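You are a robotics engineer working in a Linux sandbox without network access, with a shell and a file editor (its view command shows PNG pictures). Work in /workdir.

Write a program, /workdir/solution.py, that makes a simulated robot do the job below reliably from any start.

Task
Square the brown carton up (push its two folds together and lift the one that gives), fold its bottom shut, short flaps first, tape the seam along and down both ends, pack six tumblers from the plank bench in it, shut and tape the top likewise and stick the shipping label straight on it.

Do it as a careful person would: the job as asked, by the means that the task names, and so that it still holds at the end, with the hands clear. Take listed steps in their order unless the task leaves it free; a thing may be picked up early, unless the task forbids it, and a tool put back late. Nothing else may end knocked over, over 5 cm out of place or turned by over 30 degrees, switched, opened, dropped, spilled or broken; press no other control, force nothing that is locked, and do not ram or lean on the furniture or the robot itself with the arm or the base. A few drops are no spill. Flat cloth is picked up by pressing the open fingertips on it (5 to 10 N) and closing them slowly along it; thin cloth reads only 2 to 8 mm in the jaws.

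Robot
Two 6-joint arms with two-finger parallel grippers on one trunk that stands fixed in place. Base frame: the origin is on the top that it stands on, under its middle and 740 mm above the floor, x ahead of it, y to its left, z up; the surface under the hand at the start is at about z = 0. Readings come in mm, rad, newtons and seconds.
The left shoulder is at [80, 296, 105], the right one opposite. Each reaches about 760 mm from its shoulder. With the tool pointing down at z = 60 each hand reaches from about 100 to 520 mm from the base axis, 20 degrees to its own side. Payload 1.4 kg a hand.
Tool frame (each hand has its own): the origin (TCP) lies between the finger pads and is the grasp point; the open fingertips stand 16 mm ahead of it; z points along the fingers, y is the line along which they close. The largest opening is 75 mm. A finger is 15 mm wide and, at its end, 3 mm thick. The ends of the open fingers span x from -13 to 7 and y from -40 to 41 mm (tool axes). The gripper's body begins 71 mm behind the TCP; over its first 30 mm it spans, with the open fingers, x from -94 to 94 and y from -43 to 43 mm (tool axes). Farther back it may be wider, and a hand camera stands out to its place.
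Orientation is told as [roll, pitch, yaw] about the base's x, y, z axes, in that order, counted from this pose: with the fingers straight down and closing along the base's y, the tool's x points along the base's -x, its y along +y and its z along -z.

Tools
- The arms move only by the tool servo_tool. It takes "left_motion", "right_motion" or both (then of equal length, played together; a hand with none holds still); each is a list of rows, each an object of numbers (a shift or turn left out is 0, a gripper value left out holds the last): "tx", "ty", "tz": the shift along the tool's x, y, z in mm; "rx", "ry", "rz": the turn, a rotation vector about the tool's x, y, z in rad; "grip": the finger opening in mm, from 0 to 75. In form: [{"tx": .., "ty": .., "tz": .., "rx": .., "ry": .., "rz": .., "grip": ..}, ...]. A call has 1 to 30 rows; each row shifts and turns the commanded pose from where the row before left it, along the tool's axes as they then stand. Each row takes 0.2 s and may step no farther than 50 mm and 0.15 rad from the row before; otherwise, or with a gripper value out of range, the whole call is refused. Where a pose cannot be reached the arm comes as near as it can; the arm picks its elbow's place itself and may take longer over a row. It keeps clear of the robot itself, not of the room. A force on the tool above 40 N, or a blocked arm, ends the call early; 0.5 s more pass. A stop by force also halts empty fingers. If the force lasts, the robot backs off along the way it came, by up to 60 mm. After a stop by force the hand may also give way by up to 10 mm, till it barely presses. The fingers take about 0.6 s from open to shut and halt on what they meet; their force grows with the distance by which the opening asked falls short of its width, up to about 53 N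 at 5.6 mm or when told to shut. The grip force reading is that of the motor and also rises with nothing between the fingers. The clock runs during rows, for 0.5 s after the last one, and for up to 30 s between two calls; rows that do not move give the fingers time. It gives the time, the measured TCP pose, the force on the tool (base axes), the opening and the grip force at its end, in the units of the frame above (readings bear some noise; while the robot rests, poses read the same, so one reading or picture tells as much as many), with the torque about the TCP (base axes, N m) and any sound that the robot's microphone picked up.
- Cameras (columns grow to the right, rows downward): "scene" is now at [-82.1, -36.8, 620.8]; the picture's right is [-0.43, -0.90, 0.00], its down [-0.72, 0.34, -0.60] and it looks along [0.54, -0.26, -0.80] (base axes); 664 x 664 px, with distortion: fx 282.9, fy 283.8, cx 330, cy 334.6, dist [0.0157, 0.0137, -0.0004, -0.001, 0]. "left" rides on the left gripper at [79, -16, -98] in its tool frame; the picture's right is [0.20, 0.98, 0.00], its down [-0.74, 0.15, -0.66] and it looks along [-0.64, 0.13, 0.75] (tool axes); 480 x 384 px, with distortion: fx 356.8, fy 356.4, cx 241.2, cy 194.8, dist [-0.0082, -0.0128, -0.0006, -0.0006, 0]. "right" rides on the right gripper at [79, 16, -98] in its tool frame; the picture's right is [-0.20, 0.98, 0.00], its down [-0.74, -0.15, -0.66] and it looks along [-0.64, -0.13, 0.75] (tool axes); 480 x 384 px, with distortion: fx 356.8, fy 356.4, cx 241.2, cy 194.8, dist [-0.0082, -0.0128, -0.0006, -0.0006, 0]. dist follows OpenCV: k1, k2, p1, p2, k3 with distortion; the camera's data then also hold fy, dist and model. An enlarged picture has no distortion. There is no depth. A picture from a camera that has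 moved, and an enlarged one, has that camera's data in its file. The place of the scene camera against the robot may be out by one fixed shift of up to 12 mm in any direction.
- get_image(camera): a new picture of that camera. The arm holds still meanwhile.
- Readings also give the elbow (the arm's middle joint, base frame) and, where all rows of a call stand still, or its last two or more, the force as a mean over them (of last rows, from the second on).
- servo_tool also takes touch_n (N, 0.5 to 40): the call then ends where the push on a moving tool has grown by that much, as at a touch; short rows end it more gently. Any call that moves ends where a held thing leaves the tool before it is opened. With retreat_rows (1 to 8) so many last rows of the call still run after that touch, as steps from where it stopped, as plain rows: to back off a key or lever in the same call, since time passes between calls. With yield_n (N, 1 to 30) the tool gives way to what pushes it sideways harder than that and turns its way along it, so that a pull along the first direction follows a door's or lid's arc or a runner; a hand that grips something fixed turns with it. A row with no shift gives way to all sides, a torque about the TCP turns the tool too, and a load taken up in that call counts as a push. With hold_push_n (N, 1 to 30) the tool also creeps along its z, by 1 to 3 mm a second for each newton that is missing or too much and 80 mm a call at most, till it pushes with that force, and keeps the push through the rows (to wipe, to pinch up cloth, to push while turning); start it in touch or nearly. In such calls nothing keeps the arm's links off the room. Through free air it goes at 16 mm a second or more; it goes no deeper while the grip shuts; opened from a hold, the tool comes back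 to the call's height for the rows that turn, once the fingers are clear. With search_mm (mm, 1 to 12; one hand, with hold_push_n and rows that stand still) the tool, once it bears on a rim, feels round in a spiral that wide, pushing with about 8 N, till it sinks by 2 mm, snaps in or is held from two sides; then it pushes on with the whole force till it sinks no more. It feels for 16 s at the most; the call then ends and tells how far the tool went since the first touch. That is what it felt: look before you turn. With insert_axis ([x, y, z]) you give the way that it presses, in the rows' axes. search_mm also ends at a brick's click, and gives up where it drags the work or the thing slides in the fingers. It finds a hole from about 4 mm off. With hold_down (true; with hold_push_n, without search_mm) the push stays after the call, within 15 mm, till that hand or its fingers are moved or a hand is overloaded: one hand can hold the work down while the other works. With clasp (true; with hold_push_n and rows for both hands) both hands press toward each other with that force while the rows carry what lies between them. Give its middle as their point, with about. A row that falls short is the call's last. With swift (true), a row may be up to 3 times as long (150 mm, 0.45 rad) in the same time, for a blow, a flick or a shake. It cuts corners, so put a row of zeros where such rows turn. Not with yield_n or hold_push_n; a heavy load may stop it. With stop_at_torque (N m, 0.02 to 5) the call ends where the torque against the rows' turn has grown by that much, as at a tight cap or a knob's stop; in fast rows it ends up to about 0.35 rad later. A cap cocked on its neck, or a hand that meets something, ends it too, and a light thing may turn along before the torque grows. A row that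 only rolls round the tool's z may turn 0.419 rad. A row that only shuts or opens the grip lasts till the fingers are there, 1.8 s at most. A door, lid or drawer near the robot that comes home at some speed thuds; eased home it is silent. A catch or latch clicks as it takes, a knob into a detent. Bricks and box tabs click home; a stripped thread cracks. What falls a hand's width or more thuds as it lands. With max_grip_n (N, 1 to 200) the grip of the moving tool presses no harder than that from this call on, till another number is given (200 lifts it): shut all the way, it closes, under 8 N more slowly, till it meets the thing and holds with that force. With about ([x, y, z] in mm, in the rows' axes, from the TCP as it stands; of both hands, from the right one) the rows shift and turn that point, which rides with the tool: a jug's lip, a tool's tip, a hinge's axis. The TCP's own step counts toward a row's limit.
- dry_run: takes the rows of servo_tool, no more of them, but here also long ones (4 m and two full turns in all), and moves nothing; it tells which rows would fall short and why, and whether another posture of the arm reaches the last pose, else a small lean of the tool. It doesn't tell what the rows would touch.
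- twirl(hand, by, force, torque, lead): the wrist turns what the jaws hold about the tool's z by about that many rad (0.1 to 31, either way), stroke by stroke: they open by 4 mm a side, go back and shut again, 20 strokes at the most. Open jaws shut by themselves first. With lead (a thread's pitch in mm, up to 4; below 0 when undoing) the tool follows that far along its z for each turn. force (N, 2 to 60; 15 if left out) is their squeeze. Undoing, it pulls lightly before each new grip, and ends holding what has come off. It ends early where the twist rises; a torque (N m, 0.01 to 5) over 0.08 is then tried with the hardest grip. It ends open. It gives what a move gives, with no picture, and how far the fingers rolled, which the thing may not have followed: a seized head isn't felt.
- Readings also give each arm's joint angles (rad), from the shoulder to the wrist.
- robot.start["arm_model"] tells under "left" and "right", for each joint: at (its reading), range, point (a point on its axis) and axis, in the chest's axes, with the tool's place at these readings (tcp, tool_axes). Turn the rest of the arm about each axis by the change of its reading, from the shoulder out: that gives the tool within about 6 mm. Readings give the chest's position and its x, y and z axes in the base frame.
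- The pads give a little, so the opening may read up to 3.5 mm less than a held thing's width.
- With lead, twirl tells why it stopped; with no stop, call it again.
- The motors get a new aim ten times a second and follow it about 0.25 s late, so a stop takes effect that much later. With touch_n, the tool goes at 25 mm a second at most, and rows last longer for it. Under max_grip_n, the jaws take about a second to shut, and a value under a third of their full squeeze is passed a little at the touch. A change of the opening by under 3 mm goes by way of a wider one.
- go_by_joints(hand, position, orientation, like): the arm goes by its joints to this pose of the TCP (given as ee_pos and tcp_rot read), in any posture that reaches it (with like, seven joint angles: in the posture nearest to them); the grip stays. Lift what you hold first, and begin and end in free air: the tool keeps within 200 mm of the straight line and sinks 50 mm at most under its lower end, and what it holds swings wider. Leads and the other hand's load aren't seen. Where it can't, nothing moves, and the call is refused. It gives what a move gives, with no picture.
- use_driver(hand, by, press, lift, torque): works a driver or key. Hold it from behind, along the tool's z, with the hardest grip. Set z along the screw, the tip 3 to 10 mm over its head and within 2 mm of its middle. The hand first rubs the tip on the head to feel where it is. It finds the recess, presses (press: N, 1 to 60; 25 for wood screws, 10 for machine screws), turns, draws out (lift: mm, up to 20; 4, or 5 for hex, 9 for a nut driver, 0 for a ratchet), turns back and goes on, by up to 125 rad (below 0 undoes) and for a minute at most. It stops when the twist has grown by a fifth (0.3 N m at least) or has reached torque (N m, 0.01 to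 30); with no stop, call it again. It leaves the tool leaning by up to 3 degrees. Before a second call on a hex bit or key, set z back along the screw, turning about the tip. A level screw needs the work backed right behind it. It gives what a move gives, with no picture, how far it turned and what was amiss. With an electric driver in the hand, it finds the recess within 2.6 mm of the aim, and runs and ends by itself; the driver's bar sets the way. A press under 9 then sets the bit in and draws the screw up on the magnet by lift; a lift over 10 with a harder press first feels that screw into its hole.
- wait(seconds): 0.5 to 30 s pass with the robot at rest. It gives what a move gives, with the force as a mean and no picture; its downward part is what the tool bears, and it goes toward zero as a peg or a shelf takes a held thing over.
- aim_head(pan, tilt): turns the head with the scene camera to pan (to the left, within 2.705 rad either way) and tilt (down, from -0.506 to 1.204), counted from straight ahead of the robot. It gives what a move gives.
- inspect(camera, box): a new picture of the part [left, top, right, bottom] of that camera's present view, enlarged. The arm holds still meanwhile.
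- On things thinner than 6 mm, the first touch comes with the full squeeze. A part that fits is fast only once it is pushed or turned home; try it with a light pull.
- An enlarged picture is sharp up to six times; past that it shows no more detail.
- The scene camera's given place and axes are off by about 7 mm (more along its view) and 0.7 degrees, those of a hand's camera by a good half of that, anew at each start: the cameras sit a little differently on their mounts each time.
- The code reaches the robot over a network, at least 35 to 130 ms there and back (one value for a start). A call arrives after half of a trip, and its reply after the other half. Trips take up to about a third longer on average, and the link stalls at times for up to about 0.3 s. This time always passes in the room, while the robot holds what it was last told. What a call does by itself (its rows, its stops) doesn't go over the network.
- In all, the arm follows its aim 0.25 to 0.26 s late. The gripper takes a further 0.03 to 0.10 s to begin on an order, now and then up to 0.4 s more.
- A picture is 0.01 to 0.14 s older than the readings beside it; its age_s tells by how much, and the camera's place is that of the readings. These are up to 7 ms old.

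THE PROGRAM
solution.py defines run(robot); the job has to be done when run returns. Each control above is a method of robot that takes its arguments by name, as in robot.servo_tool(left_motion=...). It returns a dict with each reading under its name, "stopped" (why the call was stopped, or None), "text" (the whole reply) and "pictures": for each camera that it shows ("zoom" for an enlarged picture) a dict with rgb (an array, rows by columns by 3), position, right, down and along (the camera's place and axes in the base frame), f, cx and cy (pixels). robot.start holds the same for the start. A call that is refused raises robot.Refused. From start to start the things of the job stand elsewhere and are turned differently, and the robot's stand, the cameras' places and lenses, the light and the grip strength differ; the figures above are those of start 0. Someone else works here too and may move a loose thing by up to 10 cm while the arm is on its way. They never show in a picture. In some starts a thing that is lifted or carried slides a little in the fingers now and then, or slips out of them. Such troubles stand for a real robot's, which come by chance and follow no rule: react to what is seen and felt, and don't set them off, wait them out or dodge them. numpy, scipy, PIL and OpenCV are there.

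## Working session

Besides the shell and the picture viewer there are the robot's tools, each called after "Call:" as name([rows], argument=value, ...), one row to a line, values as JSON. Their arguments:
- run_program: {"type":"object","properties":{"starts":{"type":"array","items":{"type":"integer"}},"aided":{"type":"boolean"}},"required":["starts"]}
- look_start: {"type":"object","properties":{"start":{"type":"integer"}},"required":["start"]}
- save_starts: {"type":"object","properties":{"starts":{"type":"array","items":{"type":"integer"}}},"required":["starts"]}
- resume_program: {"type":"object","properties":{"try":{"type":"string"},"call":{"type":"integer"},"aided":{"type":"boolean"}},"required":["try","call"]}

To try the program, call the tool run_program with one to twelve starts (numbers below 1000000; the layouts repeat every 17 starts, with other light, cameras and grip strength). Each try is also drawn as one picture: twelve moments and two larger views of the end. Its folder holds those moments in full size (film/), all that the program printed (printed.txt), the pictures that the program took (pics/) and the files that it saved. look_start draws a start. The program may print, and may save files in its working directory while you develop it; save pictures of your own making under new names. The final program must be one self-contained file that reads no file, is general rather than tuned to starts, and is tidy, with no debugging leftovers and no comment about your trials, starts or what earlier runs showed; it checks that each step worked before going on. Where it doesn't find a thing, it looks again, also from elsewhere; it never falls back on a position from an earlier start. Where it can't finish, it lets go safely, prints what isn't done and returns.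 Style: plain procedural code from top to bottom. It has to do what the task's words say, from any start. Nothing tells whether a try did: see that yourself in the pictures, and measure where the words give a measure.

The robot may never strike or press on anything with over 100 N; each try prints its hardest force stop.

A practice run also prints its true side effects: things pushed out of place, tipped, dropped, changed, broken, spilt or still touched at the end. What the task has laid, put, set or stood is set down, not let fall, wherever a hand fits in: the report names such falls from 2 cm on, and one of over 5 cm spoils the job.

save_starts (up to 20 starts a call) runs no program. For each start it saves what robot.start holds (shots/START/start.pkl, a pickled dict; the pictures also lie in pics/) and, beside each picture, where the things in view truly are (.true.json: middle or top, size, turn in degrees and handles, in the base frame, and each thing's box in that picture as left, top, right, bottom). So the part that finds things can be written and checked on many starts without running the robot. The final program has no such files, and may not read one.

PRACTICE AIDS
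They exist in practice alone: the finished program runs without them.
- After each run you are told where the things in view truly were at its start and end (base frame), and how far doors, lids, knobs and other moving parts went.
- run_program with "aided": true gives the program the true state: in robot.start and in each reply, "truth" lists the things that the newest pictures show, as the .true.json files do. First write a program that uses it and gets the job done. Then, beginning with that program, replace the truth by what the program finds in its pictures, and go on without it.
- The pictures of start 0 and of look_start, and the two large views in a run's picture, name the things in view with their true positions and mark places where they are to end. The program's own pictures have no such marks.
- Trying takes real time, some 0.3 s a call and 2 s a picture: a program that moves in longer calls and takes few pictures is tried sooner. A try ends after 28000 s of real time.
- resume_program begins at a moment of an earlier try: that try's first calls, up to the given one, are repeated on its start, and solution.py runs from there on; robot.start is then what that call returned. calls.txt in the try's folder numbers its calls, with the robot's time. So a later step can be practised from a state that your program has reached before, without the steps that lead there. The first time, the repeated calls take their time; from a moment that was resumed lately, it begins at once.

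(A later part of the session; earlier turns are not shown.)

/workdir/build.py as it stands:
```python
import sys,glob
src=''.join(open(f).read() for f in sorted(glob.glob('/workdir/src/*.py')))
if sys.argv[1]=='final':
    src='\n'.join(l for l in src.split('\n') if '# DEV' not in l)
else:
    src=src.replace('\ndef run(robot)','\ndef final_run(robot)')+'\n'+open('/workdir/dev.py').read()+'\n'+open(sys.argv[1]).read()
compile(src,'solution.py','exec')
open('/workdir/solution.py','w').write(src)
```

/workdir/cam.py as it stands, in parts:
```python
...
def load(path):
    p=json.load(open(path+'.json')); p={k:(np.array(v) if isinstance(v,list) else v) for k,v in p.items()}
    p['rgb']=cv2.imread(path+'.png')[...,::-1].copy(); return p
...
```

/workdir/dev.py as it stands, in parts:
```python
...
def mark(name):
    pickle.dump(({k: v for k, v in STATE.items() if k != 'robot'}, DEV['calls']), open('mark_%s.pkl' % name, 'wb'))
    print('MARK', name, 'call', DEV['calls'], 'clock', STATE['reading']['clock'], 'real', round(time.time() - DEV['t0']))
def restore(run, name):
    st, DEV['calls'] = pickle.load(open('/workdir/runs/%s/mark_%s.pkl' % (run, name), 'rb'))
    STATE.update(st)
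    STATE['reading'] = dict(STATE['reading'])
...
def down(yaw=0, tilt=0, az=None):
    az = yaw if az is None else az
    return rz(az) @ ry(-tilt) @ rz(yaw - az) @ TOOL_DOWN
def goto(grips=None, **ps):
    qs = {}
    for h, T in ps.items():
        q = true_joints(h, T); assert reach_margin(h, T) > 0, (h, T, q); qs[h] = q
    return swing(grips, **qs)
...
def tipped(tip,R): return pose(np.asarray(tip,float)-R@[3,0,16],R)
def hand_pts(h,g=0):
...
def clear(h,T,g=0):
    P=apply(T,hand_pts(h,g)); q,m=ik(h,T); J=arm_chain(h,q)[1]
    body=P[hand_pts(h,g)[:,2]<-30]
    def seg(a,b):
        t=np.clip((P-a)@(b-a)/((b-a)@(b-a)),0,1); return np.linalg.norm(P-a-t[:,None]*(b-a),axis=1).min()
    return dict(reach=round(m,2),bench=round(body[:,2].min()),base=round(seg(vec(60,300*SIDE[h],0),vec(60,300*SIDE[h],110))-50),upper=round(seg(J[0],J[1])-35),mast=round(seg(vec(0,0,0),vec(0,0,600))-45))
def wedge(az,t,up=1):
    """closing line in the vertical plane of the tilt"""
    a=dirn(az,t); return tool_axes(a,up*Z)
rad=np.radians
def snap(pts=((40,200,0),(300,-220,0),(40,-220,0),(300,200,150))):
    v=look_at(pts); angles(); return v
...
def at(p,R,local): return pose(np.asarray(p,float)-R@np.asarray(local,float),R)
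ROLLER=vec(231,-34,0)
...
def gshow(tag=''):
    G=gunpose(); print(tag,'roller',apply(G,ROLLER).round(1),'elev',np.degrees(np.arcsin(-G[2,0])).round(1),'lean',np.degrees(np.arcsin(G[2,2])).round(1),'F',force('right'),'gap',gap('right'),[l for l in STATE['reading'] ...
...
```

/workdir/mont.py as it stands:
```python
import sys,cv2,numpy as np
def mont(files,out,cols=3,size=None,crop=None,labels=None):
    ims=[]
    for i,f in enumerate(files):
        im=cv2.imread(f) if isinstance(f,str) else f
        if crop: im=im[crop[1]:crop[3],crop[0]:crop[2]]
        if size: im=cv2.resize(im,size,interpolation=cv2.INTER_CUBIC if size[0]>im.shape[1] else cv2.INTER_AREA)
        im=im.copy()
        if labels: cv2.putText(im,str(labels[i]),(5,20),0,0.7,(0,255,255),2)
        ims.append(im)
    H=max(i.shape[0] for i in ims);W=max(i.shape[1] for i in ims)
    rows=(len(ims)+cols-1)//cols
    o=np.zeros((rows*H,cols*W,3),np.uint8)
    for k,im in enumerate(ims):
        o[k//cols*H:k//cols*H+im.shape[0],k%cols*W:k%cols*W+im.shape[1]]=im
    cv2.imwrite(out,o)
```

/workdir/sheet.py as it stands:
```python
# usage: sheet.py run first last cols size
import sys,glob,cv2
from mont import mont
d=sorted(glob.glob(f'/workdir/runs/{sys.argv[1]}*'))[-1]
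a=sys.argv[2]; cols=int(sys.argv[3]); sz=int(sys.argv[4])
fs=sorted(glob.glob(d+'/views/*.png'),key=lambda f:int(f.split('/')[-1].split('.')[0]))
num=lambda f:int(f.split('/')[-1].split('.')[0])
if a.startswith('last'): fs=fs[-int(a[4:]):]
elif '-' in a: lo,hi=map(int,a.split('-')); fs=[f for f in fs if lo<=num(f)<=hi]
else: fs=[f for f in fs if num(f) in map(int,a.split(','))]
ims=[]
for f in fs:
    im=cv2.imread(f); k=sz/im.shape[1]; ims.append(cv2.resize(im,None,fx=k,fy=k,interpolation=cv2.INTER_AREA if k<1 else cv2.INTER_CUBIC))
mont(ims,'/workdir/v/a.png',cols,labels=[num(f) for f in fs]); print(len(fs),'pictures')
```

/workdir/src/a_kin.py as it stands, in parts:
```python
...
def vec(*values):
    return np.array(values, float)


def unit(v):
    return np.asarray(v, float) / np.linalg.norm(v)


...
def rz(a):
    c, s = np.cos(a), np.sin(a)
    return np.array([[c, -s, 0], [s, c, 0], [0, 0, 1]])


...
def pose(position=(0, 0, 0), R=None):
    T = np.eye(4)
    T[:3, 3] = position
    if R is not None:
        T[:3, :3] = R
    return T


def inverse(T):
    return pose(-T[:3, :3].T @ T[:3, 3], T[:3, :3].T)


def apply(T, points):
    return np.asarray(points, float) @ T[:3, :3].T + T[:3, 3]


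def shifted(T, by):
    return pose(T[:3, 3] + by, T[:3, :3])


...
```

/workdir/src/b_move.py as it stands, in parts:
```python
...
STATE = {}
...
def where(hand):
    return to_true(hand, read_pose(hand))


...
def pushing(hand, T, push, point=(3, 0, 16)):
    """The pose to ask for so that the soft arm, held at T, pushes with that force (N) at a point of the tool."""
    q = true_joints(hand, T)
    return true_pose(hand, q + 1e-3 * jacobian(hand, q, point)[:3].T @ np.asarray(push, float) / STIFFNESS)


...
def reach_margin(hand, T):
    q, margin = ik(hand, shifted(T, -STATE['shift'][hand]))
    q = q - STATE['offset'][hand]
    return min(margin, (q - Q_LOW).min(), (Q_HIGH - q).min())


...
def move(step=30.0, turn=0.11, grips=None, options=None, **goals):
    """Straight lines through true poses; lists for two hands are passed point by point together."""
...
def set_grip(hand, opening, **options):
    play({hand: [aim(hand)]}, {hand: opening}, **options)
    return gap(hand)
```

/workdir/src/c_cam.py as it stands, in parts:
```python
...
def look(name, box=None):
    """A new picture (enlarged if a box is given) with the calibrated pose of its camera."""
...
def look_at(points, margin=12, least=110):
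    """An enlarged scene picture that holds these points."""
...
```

```bash
cd /workdir; cat e.py; for r in 018 020; do echo == $r; ls runs/${r}_start2; sed -n '/^def experiment/,$p' runs/${r}_start2/solution.py 2>/dev/null; done; cat runs/020_start2/printed.txt | cut -c1-250 | head -60
```

```text
def experiment():
    restore('022_start2','pulled')
    az=np.pi
    move(left=shifted(aim('left'),80*Z)); swing(left=PARKED)
    move(right=gun_cmd((160,-60,50),az,60),step=12)
    def stroke(x0,x1,y,e,F):
        move(right=gun_cmd((x0,y,50),az,e),step=20)
        move(right=[gun_cmd((x0,y,21),az,e),gun_cmd((x0,y,21),az,e,(0,0,-F))],step=8); gshow('down')
        move(right=gun_cmd((x1,y,21),az,e,(0,0,-F)),step=6); gshow('end')
        move(right=[gun_cmd((x1,y,21),az,e),gun_cmd((x1,y,60),az,e)],step=8); gshow('up')
        move(right=gun_cmd((x1+10,y,60),az,100),step=8); snap()
    stroke(170,125,80,65,7)
    stroke(170,125,80,65,18)
    stroke(160,205,80,65,10)
    stroke(170,125,80,122,10)
    stroke(260,210,80,25,10)
== 018
calls.txt
film
film.png
mark_at100.pkl
mark_end.pkl
pics
printed.txt
solution.py
views
def experiment():
    restore('009_start2','dragged')
    RL=wedge(rad(-78),0.8,-1); RR=wedge(rad(90),0.35,1); F=(3,-25,16)
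    x=192
    print(clear('right',at((x,-198,0),RR,F),50))
    goto({'left':0,'right':50},left=tipped((x,156,60),RL),right=at((x,-198,60),RR,F))
    move(left=tipped((x,156,20),RL),right=at((x,-198,20),RR,F),step=15)
    zl=feel('left',-35*Z)[2]; zr=feel('right',-35*Z,y=-25)[2]
    move(left=tipped((x,156,zl-3),RL),right=at((x,-198,zr+2),RR,F),step=3)
    arc=lambda a,dy,dz: at(vec(x,-50-140*np.cos(rad(a))+dy,140*np.sin(rad(a))+dz),RR,F)
    def go(*ap):
        move(right=[arc(*p) for p in ap],step=8); snap(); show('right')
    go((0,25,zr+3),(5,27,0),(10,26,-2),(20,22,-6),(30,18,-8))
    go((45,14,-10),(60,13,-10),(75,13,-12),(90,12,-16),(100,8,-22))
    mark('at100')
    go((105,5,-34))
    move(left=shifted(aim('left'),vec(30,20,60))); swing(left=PARKED); snap()
    go((115,0,-34),(125,-3,-32))
    go((135,-6,-30),(145,-10,-28))
    go((130,-15,-10),(115,-20,5),(100,-20,15),(85,-25,20),(70,-25,30))
== 020
calls.txt
film
film.png
log.pkl
mark_end.pkl
pics
printed.txt
solution.py
views
def experiment():
    restore('009_start2','dragged')
    RL=wedge(rad(-78),0.8,-1); RR=wedge(rad(90),0.35,1); F=(3,-25,16)
    x=192
    goto({'left':0,'right':50},left=tipped((x,156,60),RL),right=at((x,-198,60),RR,F))
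    move(left=tipped((x,156,20),RL),right=at((x,-198,20),RR,F),step=15)
    zl=feel('left',-35*Z)[2]; zr=feel('right',-35*Z,y=-25)[2]
    move(left=pushing('left',tipped((x,156,zl),RL),(0,0,-5)),right=at((x,-198,zr+2),RR,F),step=3)
    arc=lambda a,fy,fz,dz=0: pushing('right',at(vec(x,-48-140*np.cos(rad(a)),140*np.sin(rad(a))+dz),RR,F),(0,fy,fz),F)
    def go(*ap,step=8):
        move(right=[arc(*p) for p in ap],step=step); snap(); show('right')
    go((0,3,0,zr+2),(0,14,1,zr+2),(5,18,2))
    go((10,18,2,-2),(15,15,1,-4))
    go((20,12,1,-5),(30,10,0,-6),(45,8,0,-8))
    go((60,7,-1,-10),(75,6,-2,-10),(90,6,-4,-10),(100,4,-8,-10))
    move(left=shifted(aim('left'),vec(0,40,30))); move(left=shifted(aim('left'),vec(30,0,60))); swing(left=PARKED); snap()
    go((110,3,-8,-10),(120,2,-8,-10),(135,3,-12,-10))
    go((120,0,-4,-10),(105,0,-2,-10),(90,0,0,-5),(85,-2,2,20))
    swing(right=PARKED); snap()
   STOP []
feel left [190.  156.1   7.4] True
   STOP []
feel right [ 191.2 -199.2    0.5] True
   C=([164,54,5.0],-89,2) Ft=0.1 I=([124,56,77.0],-89,None) K=178.0 Kb=0.0 Kt=0.0 L=2.0 Lb=0.0 Lt=0.0
 right p [ 198.7 -161.2   41.8] p-cmd [ -9.6 -36.5 -22.1] rot [-11.8   1.5  -0.9] F [  0.3 -10.9  -2.1] gap 50.8 4.1
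   C=([165,56,11.0],-89,5) Ft=0.1 I=([125,61,83.0],-89,None) K=178.0 Kb=0.0 Kt=0.0 L=2.0 Lb=0.0 Lt=0.0
 right p [ 199.7 -158.9   60.8] p-cmd [ -6.2 -31.1 -16.9] rot [-9.7  0.6 -0.6] F [ -2.6 -11.3  -2.2] gap 50.7 3.9
   C=([165,58,26.0],-89,14) Ft=0.1 I=([124,75,96.0],-89,None) K=178.0 Kb=2.2 Kt=0.0 L=2.0 Lb=0.0 Lt=0.0
 right p [ 197.6 -146.8  109.5] p-cmd [ -4.  -39.5 -16.1] rot [-11.5  -0.2  -0.2] F [  0.7 -11.5   0.2] gap 50.8 4.8
   C=([167,54,3.0],-88,1) Ft=0.9 I=([127,52,75.0],-88,None) K=75.4 Kt=0.0 L=104.6 Lt=-1.3 R=104.6 Rt=-0.0
 right p [197.    1.5 148.8] p-cmd [-0.8  1.4 10. ] rot [ 1.7 -0.5  0.2] F [ 0.3 -2.4  4.7] gap 50.5 1.3
   STOP ["left hand out of reach, approached as far as the arm can: row 1 (row 1: the arm would meet the robot's body; short by 17.0 mm and 0.017 rad)"]
   C=([175,53,2.0],-95,0) Ft=0.9 I=([136,56,74.0],-95,None) K=73.6 Kb=1.4 Kt=0.0 R=106.4 Rb=-1.4 Rt=-0.0
   C=([180,45,3.0],-99,2) Ft=2.3 I=([144,51,77.0],-99,None) K=45.0 Kb=-1.9 Kt=0.0 R=135.0 Rb=-1.3 Rt=-0.0
 right p [205.4  47.1 113.2] p-cmd [ 10.2 -16.2  30.7] rot [ 0.7 -2.  -0.9] F [  1.8 -12.4  13.1] gap 49.9 0.1
   Ft=1.3 I=([142,54,74.0],-100,None) K=95.8 Kb=-1.3 Kt=0.0 L=84.2 Lt=0.8 R=84.2 Rb=-1.3
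 right p [194.7 -45.8 181.8] p-cmd [ 1.6  1.4 -2.8] rot [-0.5 -0.1  0.1] F [1.4 3.3 1.1] gap 50.0 0.0
   I=([142,54,74.0],-100,None) K=95.9 Kb=-1.3 Kt=0.0 L=84.1 Lb=1.4 Lt=0.8 Rt=-0.0
MARK end call 123 clock 220.7 real 51
```

View /workdir/start0/pics/000_scene.png

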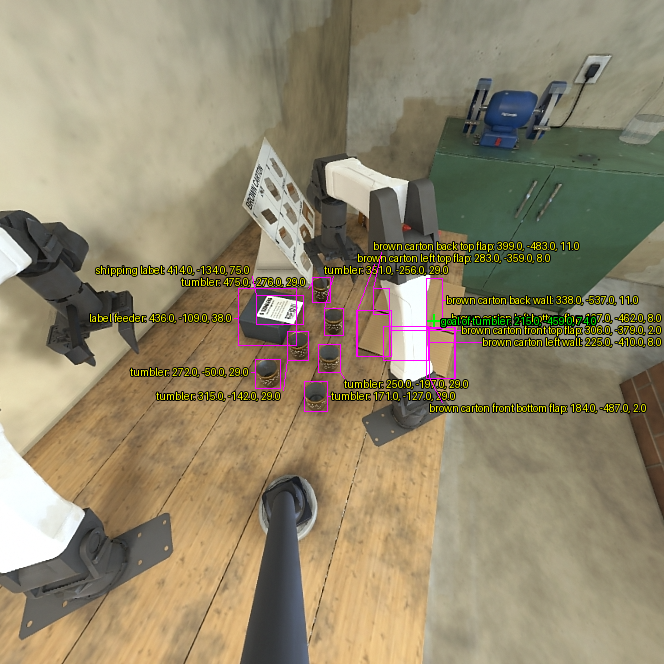

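```bash
cd /workdir; python3 sheet.py 020 last2 2 600; ls v pics | head -50; cat shots/2/pics/*scene*.true.json | python3 -c "
import json,sys
for t in json.load(sys.stdin): print({k:v for k,v in t.items() if k!='box'})" | cut -c1-400
```

```text
2 pictures
pics:

v:
a.png
b.png
u.pklTraceback (most recent call last):
  File "<string>", line 3, in <module>
    for t in json.load(sys.stdin): print({k:v for k,v in t.items() if k!='box'})
                                                         ^^^^^^^
AttributeError: 'str' object has no attribute 'items'
```

View /workdir/v/a.png

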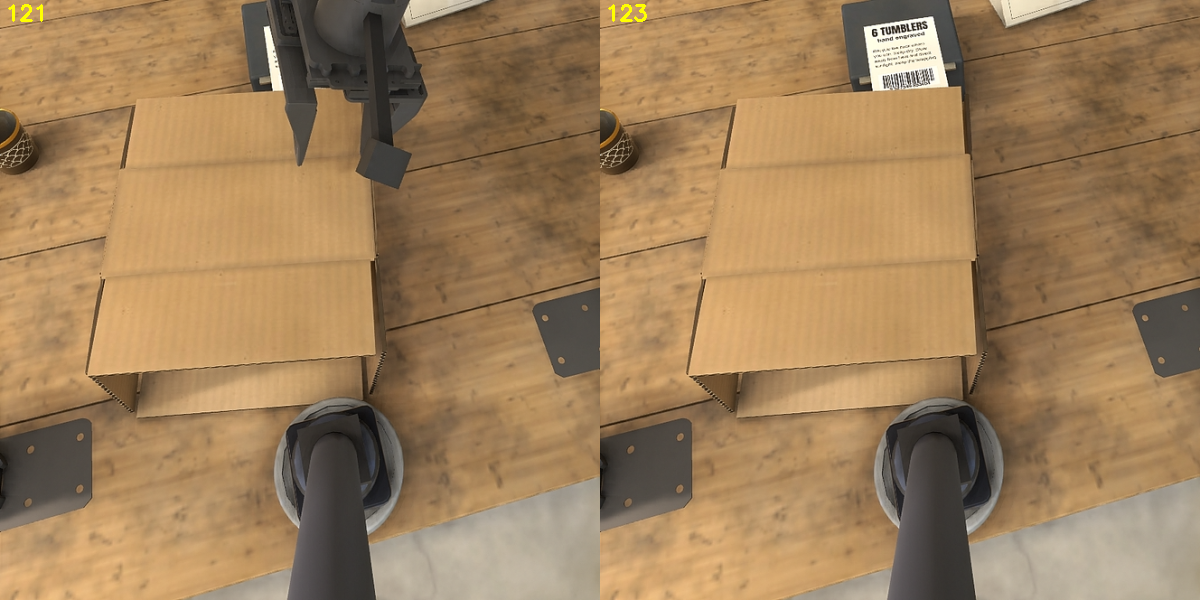

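```bash
cd /workdir; ls shots/2/pics shots/2; python3 -c "
import json,glob
d=json.load(open(glob.glob('shots/2/pics/*scene*.true.json')[0]))
print(d.keys() if isinstance(d,dict) else len(d))
for k,v in d.items():
    if isinstance(v,list):
        for t in v: print({a:b for a,b in t.items() if a!='box'})
    else: print(k,v)" | cut -c1-500; for d in runs/005_*; do stat -c '%n %y' $d/solution.py $d/printed.txt $d/film.png; done
```

```text
shots/2:
pics
start.pkl

shots/2/pics:
000_left.json
000_left.png
000_left.true.json
000_right.json
000_right.png
000_right.true.json
000_scene.json
000_scene.png
000_scene.true.json
dict_keys(['time_s', 'things'])
time_s 0.0
{'name': 'tumbler', 'centre': [269.0, 6.0, 29.0], 'size': [49.0, 47.0, 58.0], 'yaw': -106.0, 'tilt': 0, 'foot_top_z': [0.0, 58.0]}
{'name': 'brown carton inside', 'top': [144.0, -153.0, 74.0], 'size': [188.0, 128.0], 'yaw': -86.0}
{'name': 'tumbler', 'centre': [337.0, 95.0, 29.0], 'size': [49.0, 47.0, 58.0], 'yaw': -98.0, 'tilt': 0, 'foot_top_z': [0.0, 58.0]}
{'name': 'tumbler', 'centre': [184.0, 84.0, 29.0], 'size': [49.0, 47.0, 58.0], 'yaw': -82.0, 'tilt': 0, 'foot_top_z': [0.0, 58.0]}
{'name': 'tumbler', 'centre': [309.0, 208.0, 29.0], 'size': [49.0, 47.0, 58.0], 'yaw': -109.0, 'tilt': 0, 'foot_top_z': [0.0, 58.0]}
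{'name': 'tumbler', 'centre': [212.0, 179.0, 29.0], 'size': [49.0, 47.0, 58.0], 'yaw': -66.0, 'tilt': 0, 'foot_top_z': [0.0, 58.0]}
{'name': 'tumbler', 'centre': [186.0, 9.0, 29.0], 'size': [49.0, 47.0, 58.0], 'yaw': -96.0, 'tilt': 0, 'foot_top_z': [0.0, 58.0]}
{'name': 'shipping label', 'centre': [384.0, -43.0, 75.0], 'size': [76.0, 100.0, 0.0], 'yaw': -92.0, 'tilt': 0, 'foot_top_z': [74.0, 76.0]}
{'name': 'brown carton back top flap', 'centre': [275.0, -283.0, 11.0], 'handles': [[302.0, -281.0, 11.0]], 'moves': 'turns', 'axis': [-0.08, 1.0, 0.0], 'pivot': [240.0, -286.0, 11.0], 'now': 0.0, 'shut_open': [90.0, 0.0]}
{'name': 'carton leaflet', 'centre': [591.0, -367.0, 133.0], 'size': [420.0, 193.0, 265.0], 'yaw': -81.0, 'tilt': 0, 'foot_top_z': [0.0, 265.0]}
{'name': 'brown carton back wall', 'centre': [194.0, -289.0, 11.0], 'moves': 'turns', 'axis': [-1.0, -0.08, 0.0], 'pivot': [202.0, -389.0, 9.0], 'now': 178.0, 'shut_open': [90.0, 0.0]}
{'name': 'brown carton front top flap', 'centre': [264.0, -143.0, 2.0], 'handles': [[291.0, -141.0, 2.0]], 'moves': 'turns', 'axis': [0.08, -1.0, 0.0], 'pivot': [229.0, -146.0, 2.0], 'now': 0.0, 'shut_open': [90.0, 0.0]}
{'name': 'brown carton left top flap', 'centre': [258.0, -114.0, 8.0], 'handles': [[285.0, -111.0, 8.0]], 'moves': 'turns', 'axis': [-0.08, 1.0, -0.03], 'pivot': [222.0, -116.0, 8.0], 'now': 0.0, 'shut_open': [90.0, 0.0]}
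{'name': 'label feeder', 'centre': [417.0, -45.0, 38.0], 'size': [120.0, 118.0, 75.0], 'yaw': -92.0, 'tilt': 0, 'foot_top_z': [0.0, 75.0]}
{'name': 'red tape gun', 'centre': [173.0, -487.0, 29.0], 'size': [307.0, 125.0, 58.0], 'yaw': 15.0, 'tilt': 0, 'foot_top_z': [0.0, 58.0], 'handles': [[87.0, -527.0, 29.0]]}
{'name': 'brown carton left wall', 'centre': [181.0, -120.0, 8.0], 'moves': 'turns', 'axis': [-1.0, -0.08, 0.0], 'pivot': [186.0, -189.0, 9.0], 'now': 2.0, 'shut_open': [90.0, 0.0]}
runs/005_start0/solution.py 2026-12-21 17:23:11.131159253 +0000
runs/005_start0/printed.txt 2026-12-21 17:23:12.232594039 +0000
runs/005_start0/film.png 1970-01-01 00:00:00.000000000 +0000
runs/005_start12/solution.py 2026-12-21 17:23:12.872594033 +0000
runs/005_start12/printed.txt 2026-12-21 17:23:13.975815204 +0000
runs/005_start12/film.png 1970-01-01 00:00:00.000000000 +0000
runs/005_start13/solution.py 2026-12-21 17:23:10.652871743 +0000
runs/005_start13/printed.txt 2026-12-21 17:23:11.833922371 +0000
runs/005_start13/film.png 1970-01-01 00:00:00.000000000 +0000
runs/005_start2/solution.py 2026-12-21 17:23:35.285823549 +0000
runs/005_start2/printed.txt 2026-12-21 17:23:36.370011092 +0000
runs/005_start2/film.png 1970-01-01 00:00:00.000000000 +0000
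runs/005_start6/solution.py 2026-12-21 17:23:35.342724429 +0000
runs/005_start6/printed.txt 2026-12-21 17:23:36.448847102 +0000
runs/005_start6/film.png 1970-01-01 00:00:00.000000000 +0000
runs/005_start7/solution.py 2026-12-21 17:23:13.486953434 +0000
runs/005_start7/printed.txt 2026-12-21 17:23:14.560594016 +0000
runs/005_start7/film.png 1970-01-01 00:00:00.000000000 +0000
```

```bash
cd /workdir; for r in 021 022; do echo == $r;  sed -n '/^def experiment/,$p' runs/${r}_start2/solution.py 2>/dev/null; done; head -12 runs/021_start2/printed.txt | cut -c1-300; python3 sheet.py 023 last6 3 500
```

```text
== 021
def experiment():
    restore('009_start2','dragged')
    G=pose((87,-527,29),rz(rad(15))); grip=pose((25,0,-2),np.diag([1.,-1,-1]))
    T=G@grip
    goto({'right':65},right=shifted(T,90*Z)); move(right=T,step=15); look('right')
    print(set_grip('right',0,max_grip_n=200)); show('right')
    STATE['grip']=inverse(G)@where('right'); print(STATE['grip'].round(2))
    move(right=shifted(T,110*Z),step=15); show('right'); print(wrench('right')); look('scene'); print(truth('gun'))
    print((where('right')@inverse(STATE['grip'])).round(2))
    mark('lifted')
    swing(right=[-0.4,-0.1,1.3,1.0,1.57,true_joints('right',aim('right'))[5]])
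    goto(right=gun_at((260,-60,100),np.pi,rad(50))@STATE['grip']); show('right'); print(wrench('right'))
    look('scene'); print(truth('gun')); print((where('right')@inverse(STATE['grip'])).round(2))
    look_at([[50,0,0],[300,-200,0],[100,-100,350],[300,0,100]]);look('right')
== 022
def experiment():
    restore('021_start2','lifted')
    STATE['load']={'left':(0,None),'right':(3.6,apply(inverse(STATE['grip']),(105,10,0)))}
    swing(right=[-0.4,-0.1,1.3,1.0,1.57,true_joints('right',aim('right'))[5]])
    az=np.pi; y=-60
    goto({'left':40},right=gun_cmd((260,y,80),az,50),left=tipped((190,110,60),down(rad(-50),0.2))); gshow()
    move(left=pushing('left',tipped((190,110,14),down(rad(-50),0.2)),(0,0,-12)),step=10)
    def pics(): 
        look_at([[80,-20,0],[300,-120,0],[200,-60,120]]); look('left')
    move(right=gun_cmd((260,y,24),az,50),step=10); gshow()
    move(right=gun_cmd((260,y,24),az,50,(0,0,-6)),step=5); gshow(); pics(); print(STATE['reading']['text'])
    mark('pressed')
    for x in (220,180,140):
        move(right=gun_cmd((x,y,24),az,50,(0,0,-6)),step=8); gshow()
    pics(); print([t for t in STATE['truth'] if 'tape' in t['name']])
    mark('pulled')
    for e in (70,90,110,125,140):
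        move(right=gun_cmd((150,y,24),az,e,(0,0,-3)),step=8,turn=0.06); gshow(e); pics()
21.9
 right p [ 110.5 -520.1   28.3] p-cmd [-0.7  0.4  1.3] rot [-0.4 -0.2 -0. ] F [-1.  -0.9  1.4] gap 21.9 56.9
[[ 1.   -0.    0.   24.45]
 [-0.   -1.   -0.01  0.6 ]
 [ 0.    0.01 -1.   -0.71]
 [ 0.    0.    0.    1.  ]]
 right p [ 105.  -522.6  129.7] p-cmd [-6.1 -2.1 -7.3] rot [ 0.   2.  -0.2] F [ 0.9  0.9 -5.2] gap 21.9 57.4
[-0.17  0.55  1.42 -0.24  0.36  0.01]
[{'name': 'red tape gun', 'centre': [166.0, -492.0, 127.0], 'size': [307.0, 125.0, 58.0], 'yaw': 14.0, 'tilt': 2, 'foot_top_z': [91.0, 163.0], 'handles': [[80.0, -532.0, 130.0]]}]
[[   0.97   -0.26    0.04   81.56]
 [   0.26    0.97   -0.01 -529.45]
 [  -0.03    0.02    1.    131.21]
5 pictures
```

View /workdir/v/a.png

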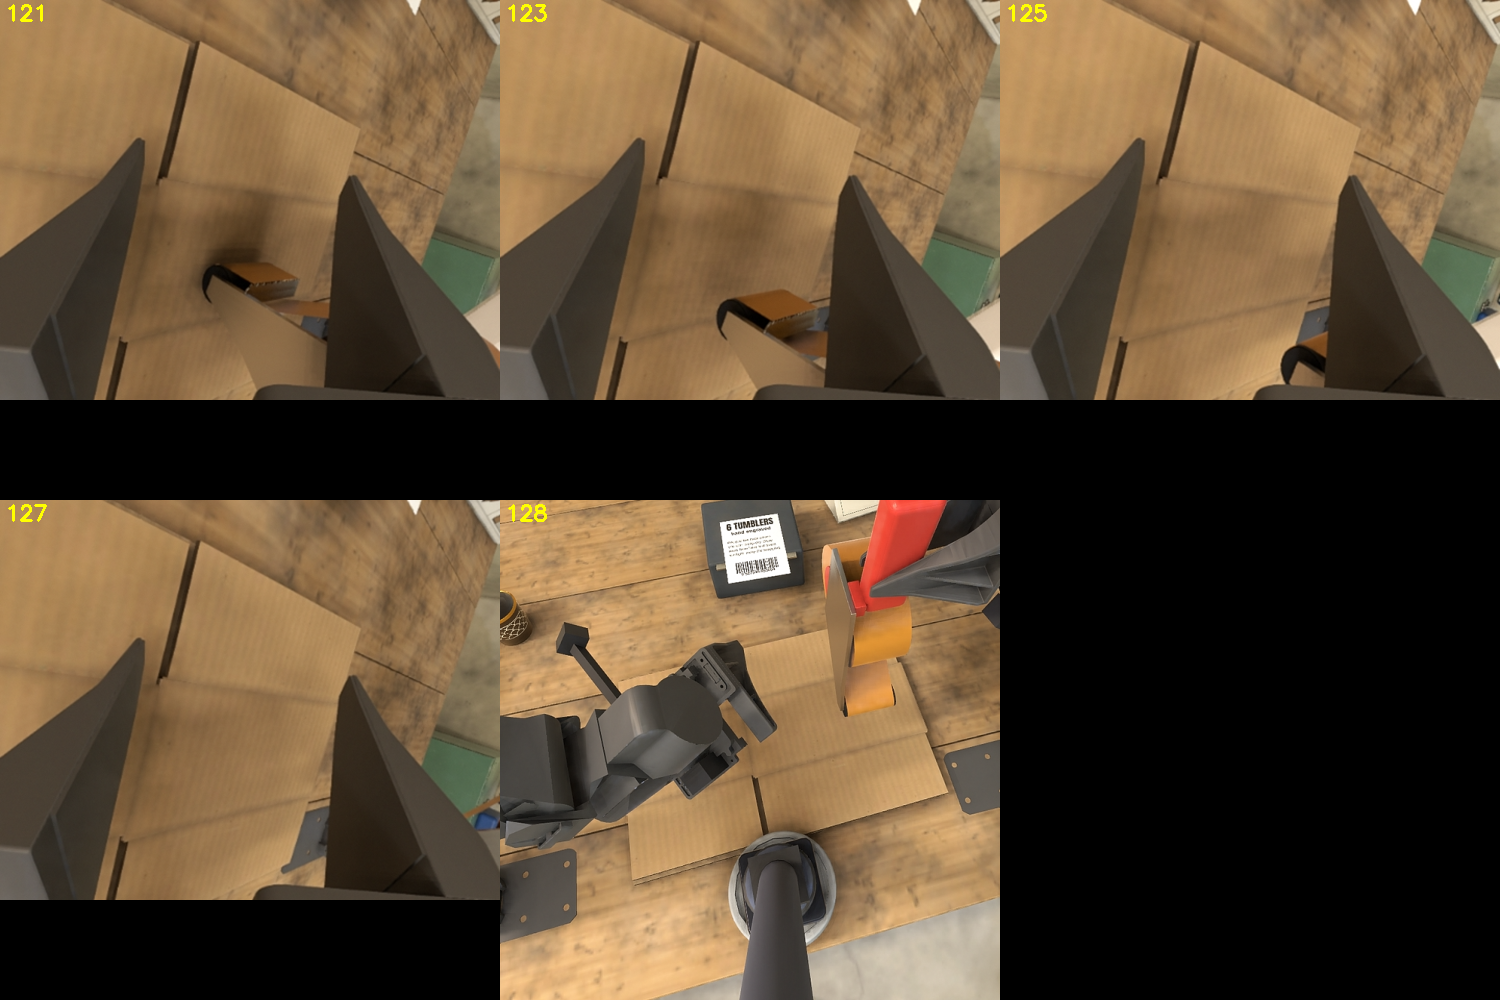

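```bash
cd /workdir; cat >> dev.py <<'EOF'
def gun_on(p,d,N,e):
    d=unit(d); N=unit(N); e=rad(e); u=-(np.cos(e)*d+np.sin(e)*N); w=-np.sin(e)*d+np.cos(e)*N
    return at(p,np.column_stack([u,w,np.cross(u,w)]),ROLLER)
def gun_push(G,F=(0,0,0)): return pushing('right',G@STATE['grip'],F,apply(inverse(STATE['grip']),ROLLER))
def said():
    t=[l for l in STATE['reading']['text'].split('\n') if not l.startswith(('left_','right_','clock','chest','head'))]
    print('SAID',[l[:160] for l in t][:4])
def take_gun():
    G=pose((87,-527,29),rz(rad(15))); grip=pose((25,0,-2),np.diag([1.,-1,-1])); T=G@grip
    goto({'right':65},right=shifted(T,90*Z)); move(right=T,step=15)
    set_grip('right',0,max_grip_n=200); STATE['grip']=inverse(G)@where('right')
    STATE['load']['right']=(3.6,apply(inverse(STATE['grip']),(105,10,0)))
    move(right=shifted(T,110*Z),step=15)
EOF
cat > e.py <<'EOF'
def experiment():
    restore('020_start2','end')
    snap()
    take_gun(); mark('gun')
    a=rad(-100); N=vec(np.cos(a),np.sin(a),0); d=vec(-N[1],N[0],0); c=vec(181,47,72)
    W=c+N*111
    L=tipped(c-N*97,wedge(rad(-75),0.85,1))
    print(clear('left',L,0))
    goto({'left':0},left=shifted(L,-25*N+60*Z)); move(left=shifted(L,-25*N)); move(left=L,step=5)
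    def g(s,off,e,F=0): return gun_push(gun_on(W+s*d+(12+off)*N,d,N,e),-F*N)
    goto(right=shifted(g(-30,60,55),60*Z)); move(right=g(-30,30,55)); gshow(); snap()
    move(right=[g(-30,0,55),g(-30,0,55,5)],step=6); gshow(); said(); snap()
    move(right=g(35,0,55,5),step=6); gshow(); said(); snap()
    move(right=g(35,50,55),step=6); gshow(); said(); 
    look_at([W-80*d,W+80*d,W+80*N+80*Z]); look('right')
EOF
python3 build.py e.py
```

```text
(no output)
```

Call:
resume_program(try="020_start2", call=123, aided=true)

```text
start 2: the program ran to its end; ended at 232 s after 5 calls; force stops 0; side effects: tape gun is still touched; picture: runs/025_start2/film.png
truly, at the start (base frame, mm): tumbler middle [269.0, 6.0, 29.0], turned -106.0 degrees; brown carton inside top [144.0, -153.0, 74.0], turned -86.0 degrees; tumbler middle [337.0, 95.0, 29.0], turned -98.0 degrees; tumbler middle [184.0, 84.0, 29.0], turned -82.0 degrees; tumbler middle [309.0, 208.0, 29.0], turned -109.0 degrees; tumbler middle [212.0, 179.0, 29.0], turned -66.0 degrees; tumbler middle [186.0, 9.0, 29.0], turned -96.0 degrees; shipping label middle [384.0, -43.0, 75.0], turned -92.0 degrees; brown carton back top flap middle [275.0, -283.0, 11.0], turned to 0.0 degrees (shut 90.0, open 0.0); carton leaflet middle [591.0, -367.0, 133.0], turned -81.0 degrees; brown carton back wall middle [194.0, -289.0, 11.0], turned to 178.0 degrees (shut 90.0, open 0.0); brown carton front top flap middle [264.0, -143.0, 2.0], turned to 0.0 degrees (shut 90.0, open 0.0); brown carton left top flap middle [258.0, -114.0, 8.0], turned to 0.0 degrees (shut 90.0, open 0.0); label feeder middle [417.0, -45.0, 38.0], turned -92.0 degrees; red tape gun middle [173.0, -487.0, 29.0], turned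 15.0 degrees; brown carton left wall middle [181.0, -120.0, 8.0], turned to 2.0 degrees (shut 90.0, open 0.0)
truly, at the end (base frame, mm): tumbler middle [378.0, 433.0, 29.0], turned -65.0 degrees; tumbler middle [301.0, 434.0, 29.0], turned 2.0 degrees; tumbler middle [217.0, 434.0, 29.0], turned -21.0 degrees; tumbler middle [379.0, 356.0, 29.0], turned -12.0 degrees; tumbler middle [300.0, 357.0, 29.0], turned -37.0 degrees; tumbler middle [381.0, 277.0, 29.0], turned -33.0 degrees; shipping label middle [384.0, -43.0, 75.0], turned -92.0 degrees; red tape gun middle [170.0, -490.0, 135.0], turned 15.0 degrees; brown carton back top flap middle [258.0, 19.0, 145.0], turned to 0.0 degrees (shut 90.0, open 0.0); brown carton back wall middle [178.0, 34.0, 145.0], turned to 96.1 degrees (shut 90.0, open 0.0); brown carton left top flap middle [274.0, 127.0, 73.0], turned to 0.8 degrees (shut 90.0, open 0.0); brown carton left wall middle [197.0, 141.0, 74.0], turned to 83.9 degrees (shut 90.0, open 0.0); brown carton back bottom flap middle [98.0, 48.0, 146.0], turned to -1.3 degrees (shut 90.0, open 0.0); brown carton left bottom flap middle [121.0, 154.0, 73.0], turned to 1.4 degrees (shut 90.0, open 0.0)
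truly, parts that move: brown carton back top flap turns from 90 (shut) to 0 (open) degrees: 0 at the start, 0 to 0 on the way, 0 at the end; brown carton back wall turns from 90 (shut) to 0 (open) degrees: 178 at the start, 45 to 178 on the way, 96.1 at the end; brown carton front top flap turns from 90 (shut) to 0 (open) degrees: 0 at the start, 0 to 2.7 on the way, 1.3 at the end; brown carton left top flap turns from 90 (shut) to 0 (open) degrees: 0 at the start, -1.3 to 0.8 on the way, 0.8 at the end; brown carton left wall turns from 90 (shut) to 0 (open) degrees: 2 at the start, 2 to 135 on the way, 83.9 at the end; brown carton left bottom flap turns from 90 (shut) to 0 (open) degrees: 0 at the start, -1.2 to 3.4 on the way, 1.4 at the end; brown carton back bottom flap turns from 90 (shut) to 0 (open) degrees: 0 at the start, -2.3 to 2.5 on the way, -1.3 at the end; brown carton front bottom flap turns from 90 (shut) to 0 (open) degrees: 0.1 at the start, 0.1 to 0.6 on the way, 0.6 at the end
   I=([142,55,74.0],-100,None) K=96.1 Kb=-1.3 Kt=0.0 L=83.9 Lb=1.4 Lt=0.8 Rt=-0.2
MARK gun call 128 clock 231.6 real 50
{'reach': np.float64(-0.04), 'bench': 95, 'base': 26, 'upper': 29, 'mast': 136}
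Traceback (most recent call last):
  File "solution.py", line 544, in run
    experiment()
    ~~~~~~~~~~^^
  File "solution.py", line 621, in experiment
    goto({'left':0},left=shifted(L,-25*N+60*Z)); move(left=shifted(L,-25*N)); move(left=L,step=5)
    ~~~~^^^^^^^^^^^^^^^^^^^^^^^^^^^^^^^^^^^^^^^
  File "solution.py", line 539, in goto
    q = true_joints(h, T); assert reach_margin(h, T) > 0, (h, T, q); qs[h] = q
                                  ^^^^^^^^^^^^^^^^^^^^^^
AssertionError: ('left', array([[  0.97,   0.17,   0.19, 196.18],
       [  0.26,  -0.64,  -0.73, 177.98],
       [  0.  ,   0.75,  -0.66, 142.56],
       [  0.  ,   0.  ,   0.  ,   1.  ]]), array([ 0.28, -1.19,  2.51,  1.3 ,  0.87, -2.4 ]))

MARK end call 128 clock 231.6 real 50
```

```bash
cd /workdir; cat >> dev.py <<'EOF'
def find_R(h,tips,azs,tilts,g=0,extra=None):
    best=None
    for az in azs:
        for t in tilts:
            for r in np.arange(-3.1,3.1,0.2):
                R=down(az,t)@rz(r); sc=9
                for p in tips:
                    T=tipped(p,R); m=reach_margin(h,T)
                    if m<0.03: sc=-9; break
                    c=clear(h,T,g); sc=min(sc,m,(c['bench']-10)/100,(c['base']-25)/100,(c['upper']-25)/100,(c['mast']+10)/100)
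                    if extra: sc=min(sc,extra(T))
                if best is None or sc>best[0]: best=(sc,R,az,t,r)
    print('find_R',np.round([best[0],*best[2:]],2)); return best[1]
EOF
cat > e.py <<'EOF'
def experiment():
    restore('025_start2','gun')
    a=rad(-100); N=vec(np.cos(a),np.sin(a),0); d=vec(-N[1],N[0],0); c=vec(181,47,72)
    W=c+N*111
    p=c-N*97+10*d
    R=find_R('left',[p,p-25*N,p-25*N+40*Z],rad([-45,-60,-75]),[0.7,0.9,1.1],0,lambda T:(((apply(T,hand_pts('left'))[hand_pts('left')[:,2]<0]-p)@-N).min()+5)/50)
    L=tipped(p,R)
    goto({'left':0},left=shifted(L,-25*N+40*Z)); move(left=shifted(L,-25*N)); move(left=L,step=5)
    def g(s,off,e,F=0): return gun_push(gun_on(W+s*d+(12+off)*N,d,N,e),-F*N)
    goto(right=shifted(g(-30,60,55),60*Z)); move(right=g(-30,30,55)); gshow(); snap()
    move(right=[g(-30,0,55),g(-30,0,55,5)],step=6); gshow(); said(); snap()
    move(right=g(35,0,55,5),step=6); gshow(); said(); snap()
    move(right=g(35,50,55),step=6); gshow(); said(); 
    look_at([W-80*d,W+80*d,W+80*N+80*Z]); look('right')
EOF
python3 build.py e.py
```

```text
(no output)
```

Call:
resume_program(try="025_start2", call=128, aided=true)

```text
start 2: the program ran to its end; ended at 252 s after 13 calls; force stops 0; side effects: tape gun is still touched; picture: runs/026_start2/film.png
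truly, at the start (base frame, mm): tumbler middle [269.0, 6.0, 29.0], turned -106.0 degrees; brown carton inside top [144.0, -153.0, 74.0], turned -86.0 degrees; tumbler middle [337.0, 95.0, 29.0], turned -98.0 degrees; tumbler middle [184.0, 84.0, 29.0], turned -82.0 degrees; tumbler middle [309.0, 208.0, 29.0], turned -109.0 degrees; tumbler middle [212.0, 179.0, 29.0], turned -66.0 degrees; tumbler middle [186.0, 9.0, 29.0], turned -96.0 degrees; shipping label middle [384.0, -43.0, 75.0], turned -92.0 degrees; brown carton back top flap middle [275.0, -283.0, 11.0], turned to 0.0 degrees (shut 90.0, open 0.0); carton leaflet middle [591.0, -367.0, 133.0], turned -81.0 degrees; brown carton back wall middle [194.0, -289.0, 11.0], turned to 178.0 degrees (shut 90.0, open 0.0); brown carton front top flap middle [264.0, -143.0, 2.0], turned to 0.0 degrees (shut 90.0, open 0.0); brown carton left top flap middle [258.0, -114.0, 8.0], turned to 0.0 degrees (shut 90.0, open 0.0); label feeder middle [417.0, -45.0, 38.0], turned -92.0 degrees; red tape gun middle [173.0, -487.0, 29.0], turned 15.0 degrees; brown carton left wall middle [181.0, -120.0, 8.0], turned to 2.0 degrees (shut 90.0, open 0.0)
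truly, at the end (base frame, mm): tumbler middle [301.0, 434.0, 29.0], turned 2.0 degrees; tumbler middle [217.0, 434.0, 29.0], turned -21.0 degrees; tumbler middle [379.0, 356.0, 29.0], turned -12.0 degrees; tumbler middle [300.0, 357.0, 29.0], turned -37.0 degrees; tumbler middle [381.0, 277.0, 29.0], turned -33.0 degrees; shipping label middle [384.0, -43.0, 75.0], turned -92.0 degrees; brown carton left wall middle [203.0, 135.0, 74.0], turned to 83.9 degrees (shut 90.0, open 0.0); brown carton left top flap middle [280.0, 137.0, 73.0], turned to 0.8 degrees (shut 90.0, open 0.0); brown carton left bottom flap middle [126.0, 132.0, 73.0], turned to 1.4 degrees (shut 90.0, open 0.0); red tape gun middle [205.0, -281.0, 76.0], turned 115.0 degrees; brown carton back wall middle [206.0, 26.0, 145.0], turned to 96.1 degrees (shut 90.0, open 0.0); brown carton front bottom flap middle [124.0, 38.0, 2.0], turned to 0.6 degrees (shut 90.0, open 0.0); brown carton back top flap middle [287.0, 28.0, 145.0], turned to 0.0 degrees (shut 90.0, open 0.0); brown carton back bottom flap middle [125.0, 24.0, 145.0], turned to -1.3 degrees (shut 90.0, open 0.0); brown carton right wall middle [209.0, -68.0, 73.0], turned to 83.9 degrees (shut 90.0, open 0.0); brown carton right top flap middle [286.0, -66.0, 73.0], turned to -0.2 degrees (shut 90.0, open 0.0)
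truly, parts that move: brown carton back top flap turns from 90 (shut) to 0 (open) degrees: 0 at the start, 0 to 0 on the way, 0 at the end; brown carton back wall turns from 90 (shut) to 0 (open) degrees: 178 at the start, 92.8 to 178 on the way, 96.1 at the end; brown carton front top flap turns from 90 (shut) to 0 (open) degrees: 0 at the start, 0 to 0 on the way, 0 at the end; brown carton left top flap turns from 90 (shut) to 0 (open) degrees: 0 at the start, 0 to 0.8 on the way, 0.8 at the end; brown carton left wall turns from 90 (shut) to 0 (open) degrees: 2 at the start, 2 to 87.2 on the way, 83.9 at the end; brown carton back bottom flap turns from 90 (shut) to 0 (open) degrees: -1.3 at the start, -1.3 to -1.3 on the way, -1.3 at the end; brown carton left bottom flap turns from 90 (shut) to 0 (open) degrees: 1.4 at the start, 1.4 to 1.4 on the way, 1.4 at the end; brown carton right top flap turns from 90 (shut) to 0 (open) degrees: -0.2 at the start, -0.2 to -0.2 on the way, -0.2 at the end
find_R [ 0.33 -1.31  0.7  -1.7 ]
 roller [143.8 -92.6  85.8] elev -0.4 lean 86.4 F [ 6.8 -2.1  8.2] gap 21.9 []
   Fb=0.6 K=100.2 Kb=-1.3 Kt=0.0 L=79.8 Lb=1.4 Lt=0.8 Rt=-0.2
 roller [138.4 -65.5  76.3] elev 0.2 lean 88.5 F [ 0.3 -2.3 -2.5] gap 21.9 []
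SAID ["right joints allow a turn about the tool's z of: [0.698, -3.665]"]
   C=([177,43,4.0],-104,1) Fb=0.6 K=93.5 Kb=-1.3 Kt=0.0 L=86.5 Lb=1.4 Lt=0.8
 roller [203.3 -74.1  75. ] elev -0.3 lean 88.5 F [ 2.4 -3.5 -3.6] gap 21.9 []
SAID ["right joints allow a turn about the tool's z of: [0.873, -3.491]"]
   Fb=0.6 K=92.8 Kb=-1.3 Kt=0.0 L=87.2 Lb=1.4 Lt=0.8 Rt=-0.2
 roller [ 185.8 -129.    71.4] elev 0.4 lean 89.4 F [ 0.2  1.8 -4.5] gap 21.9 []
SAID ["right joints allow a turn about the tool's z of: [1.222, -3.142]"]
MARK end call 141 clock 251.8 real 47
```

```bash
cd /workdir; python3 sheet.py 026 last5 3 500
```

```text
5 pictures
```

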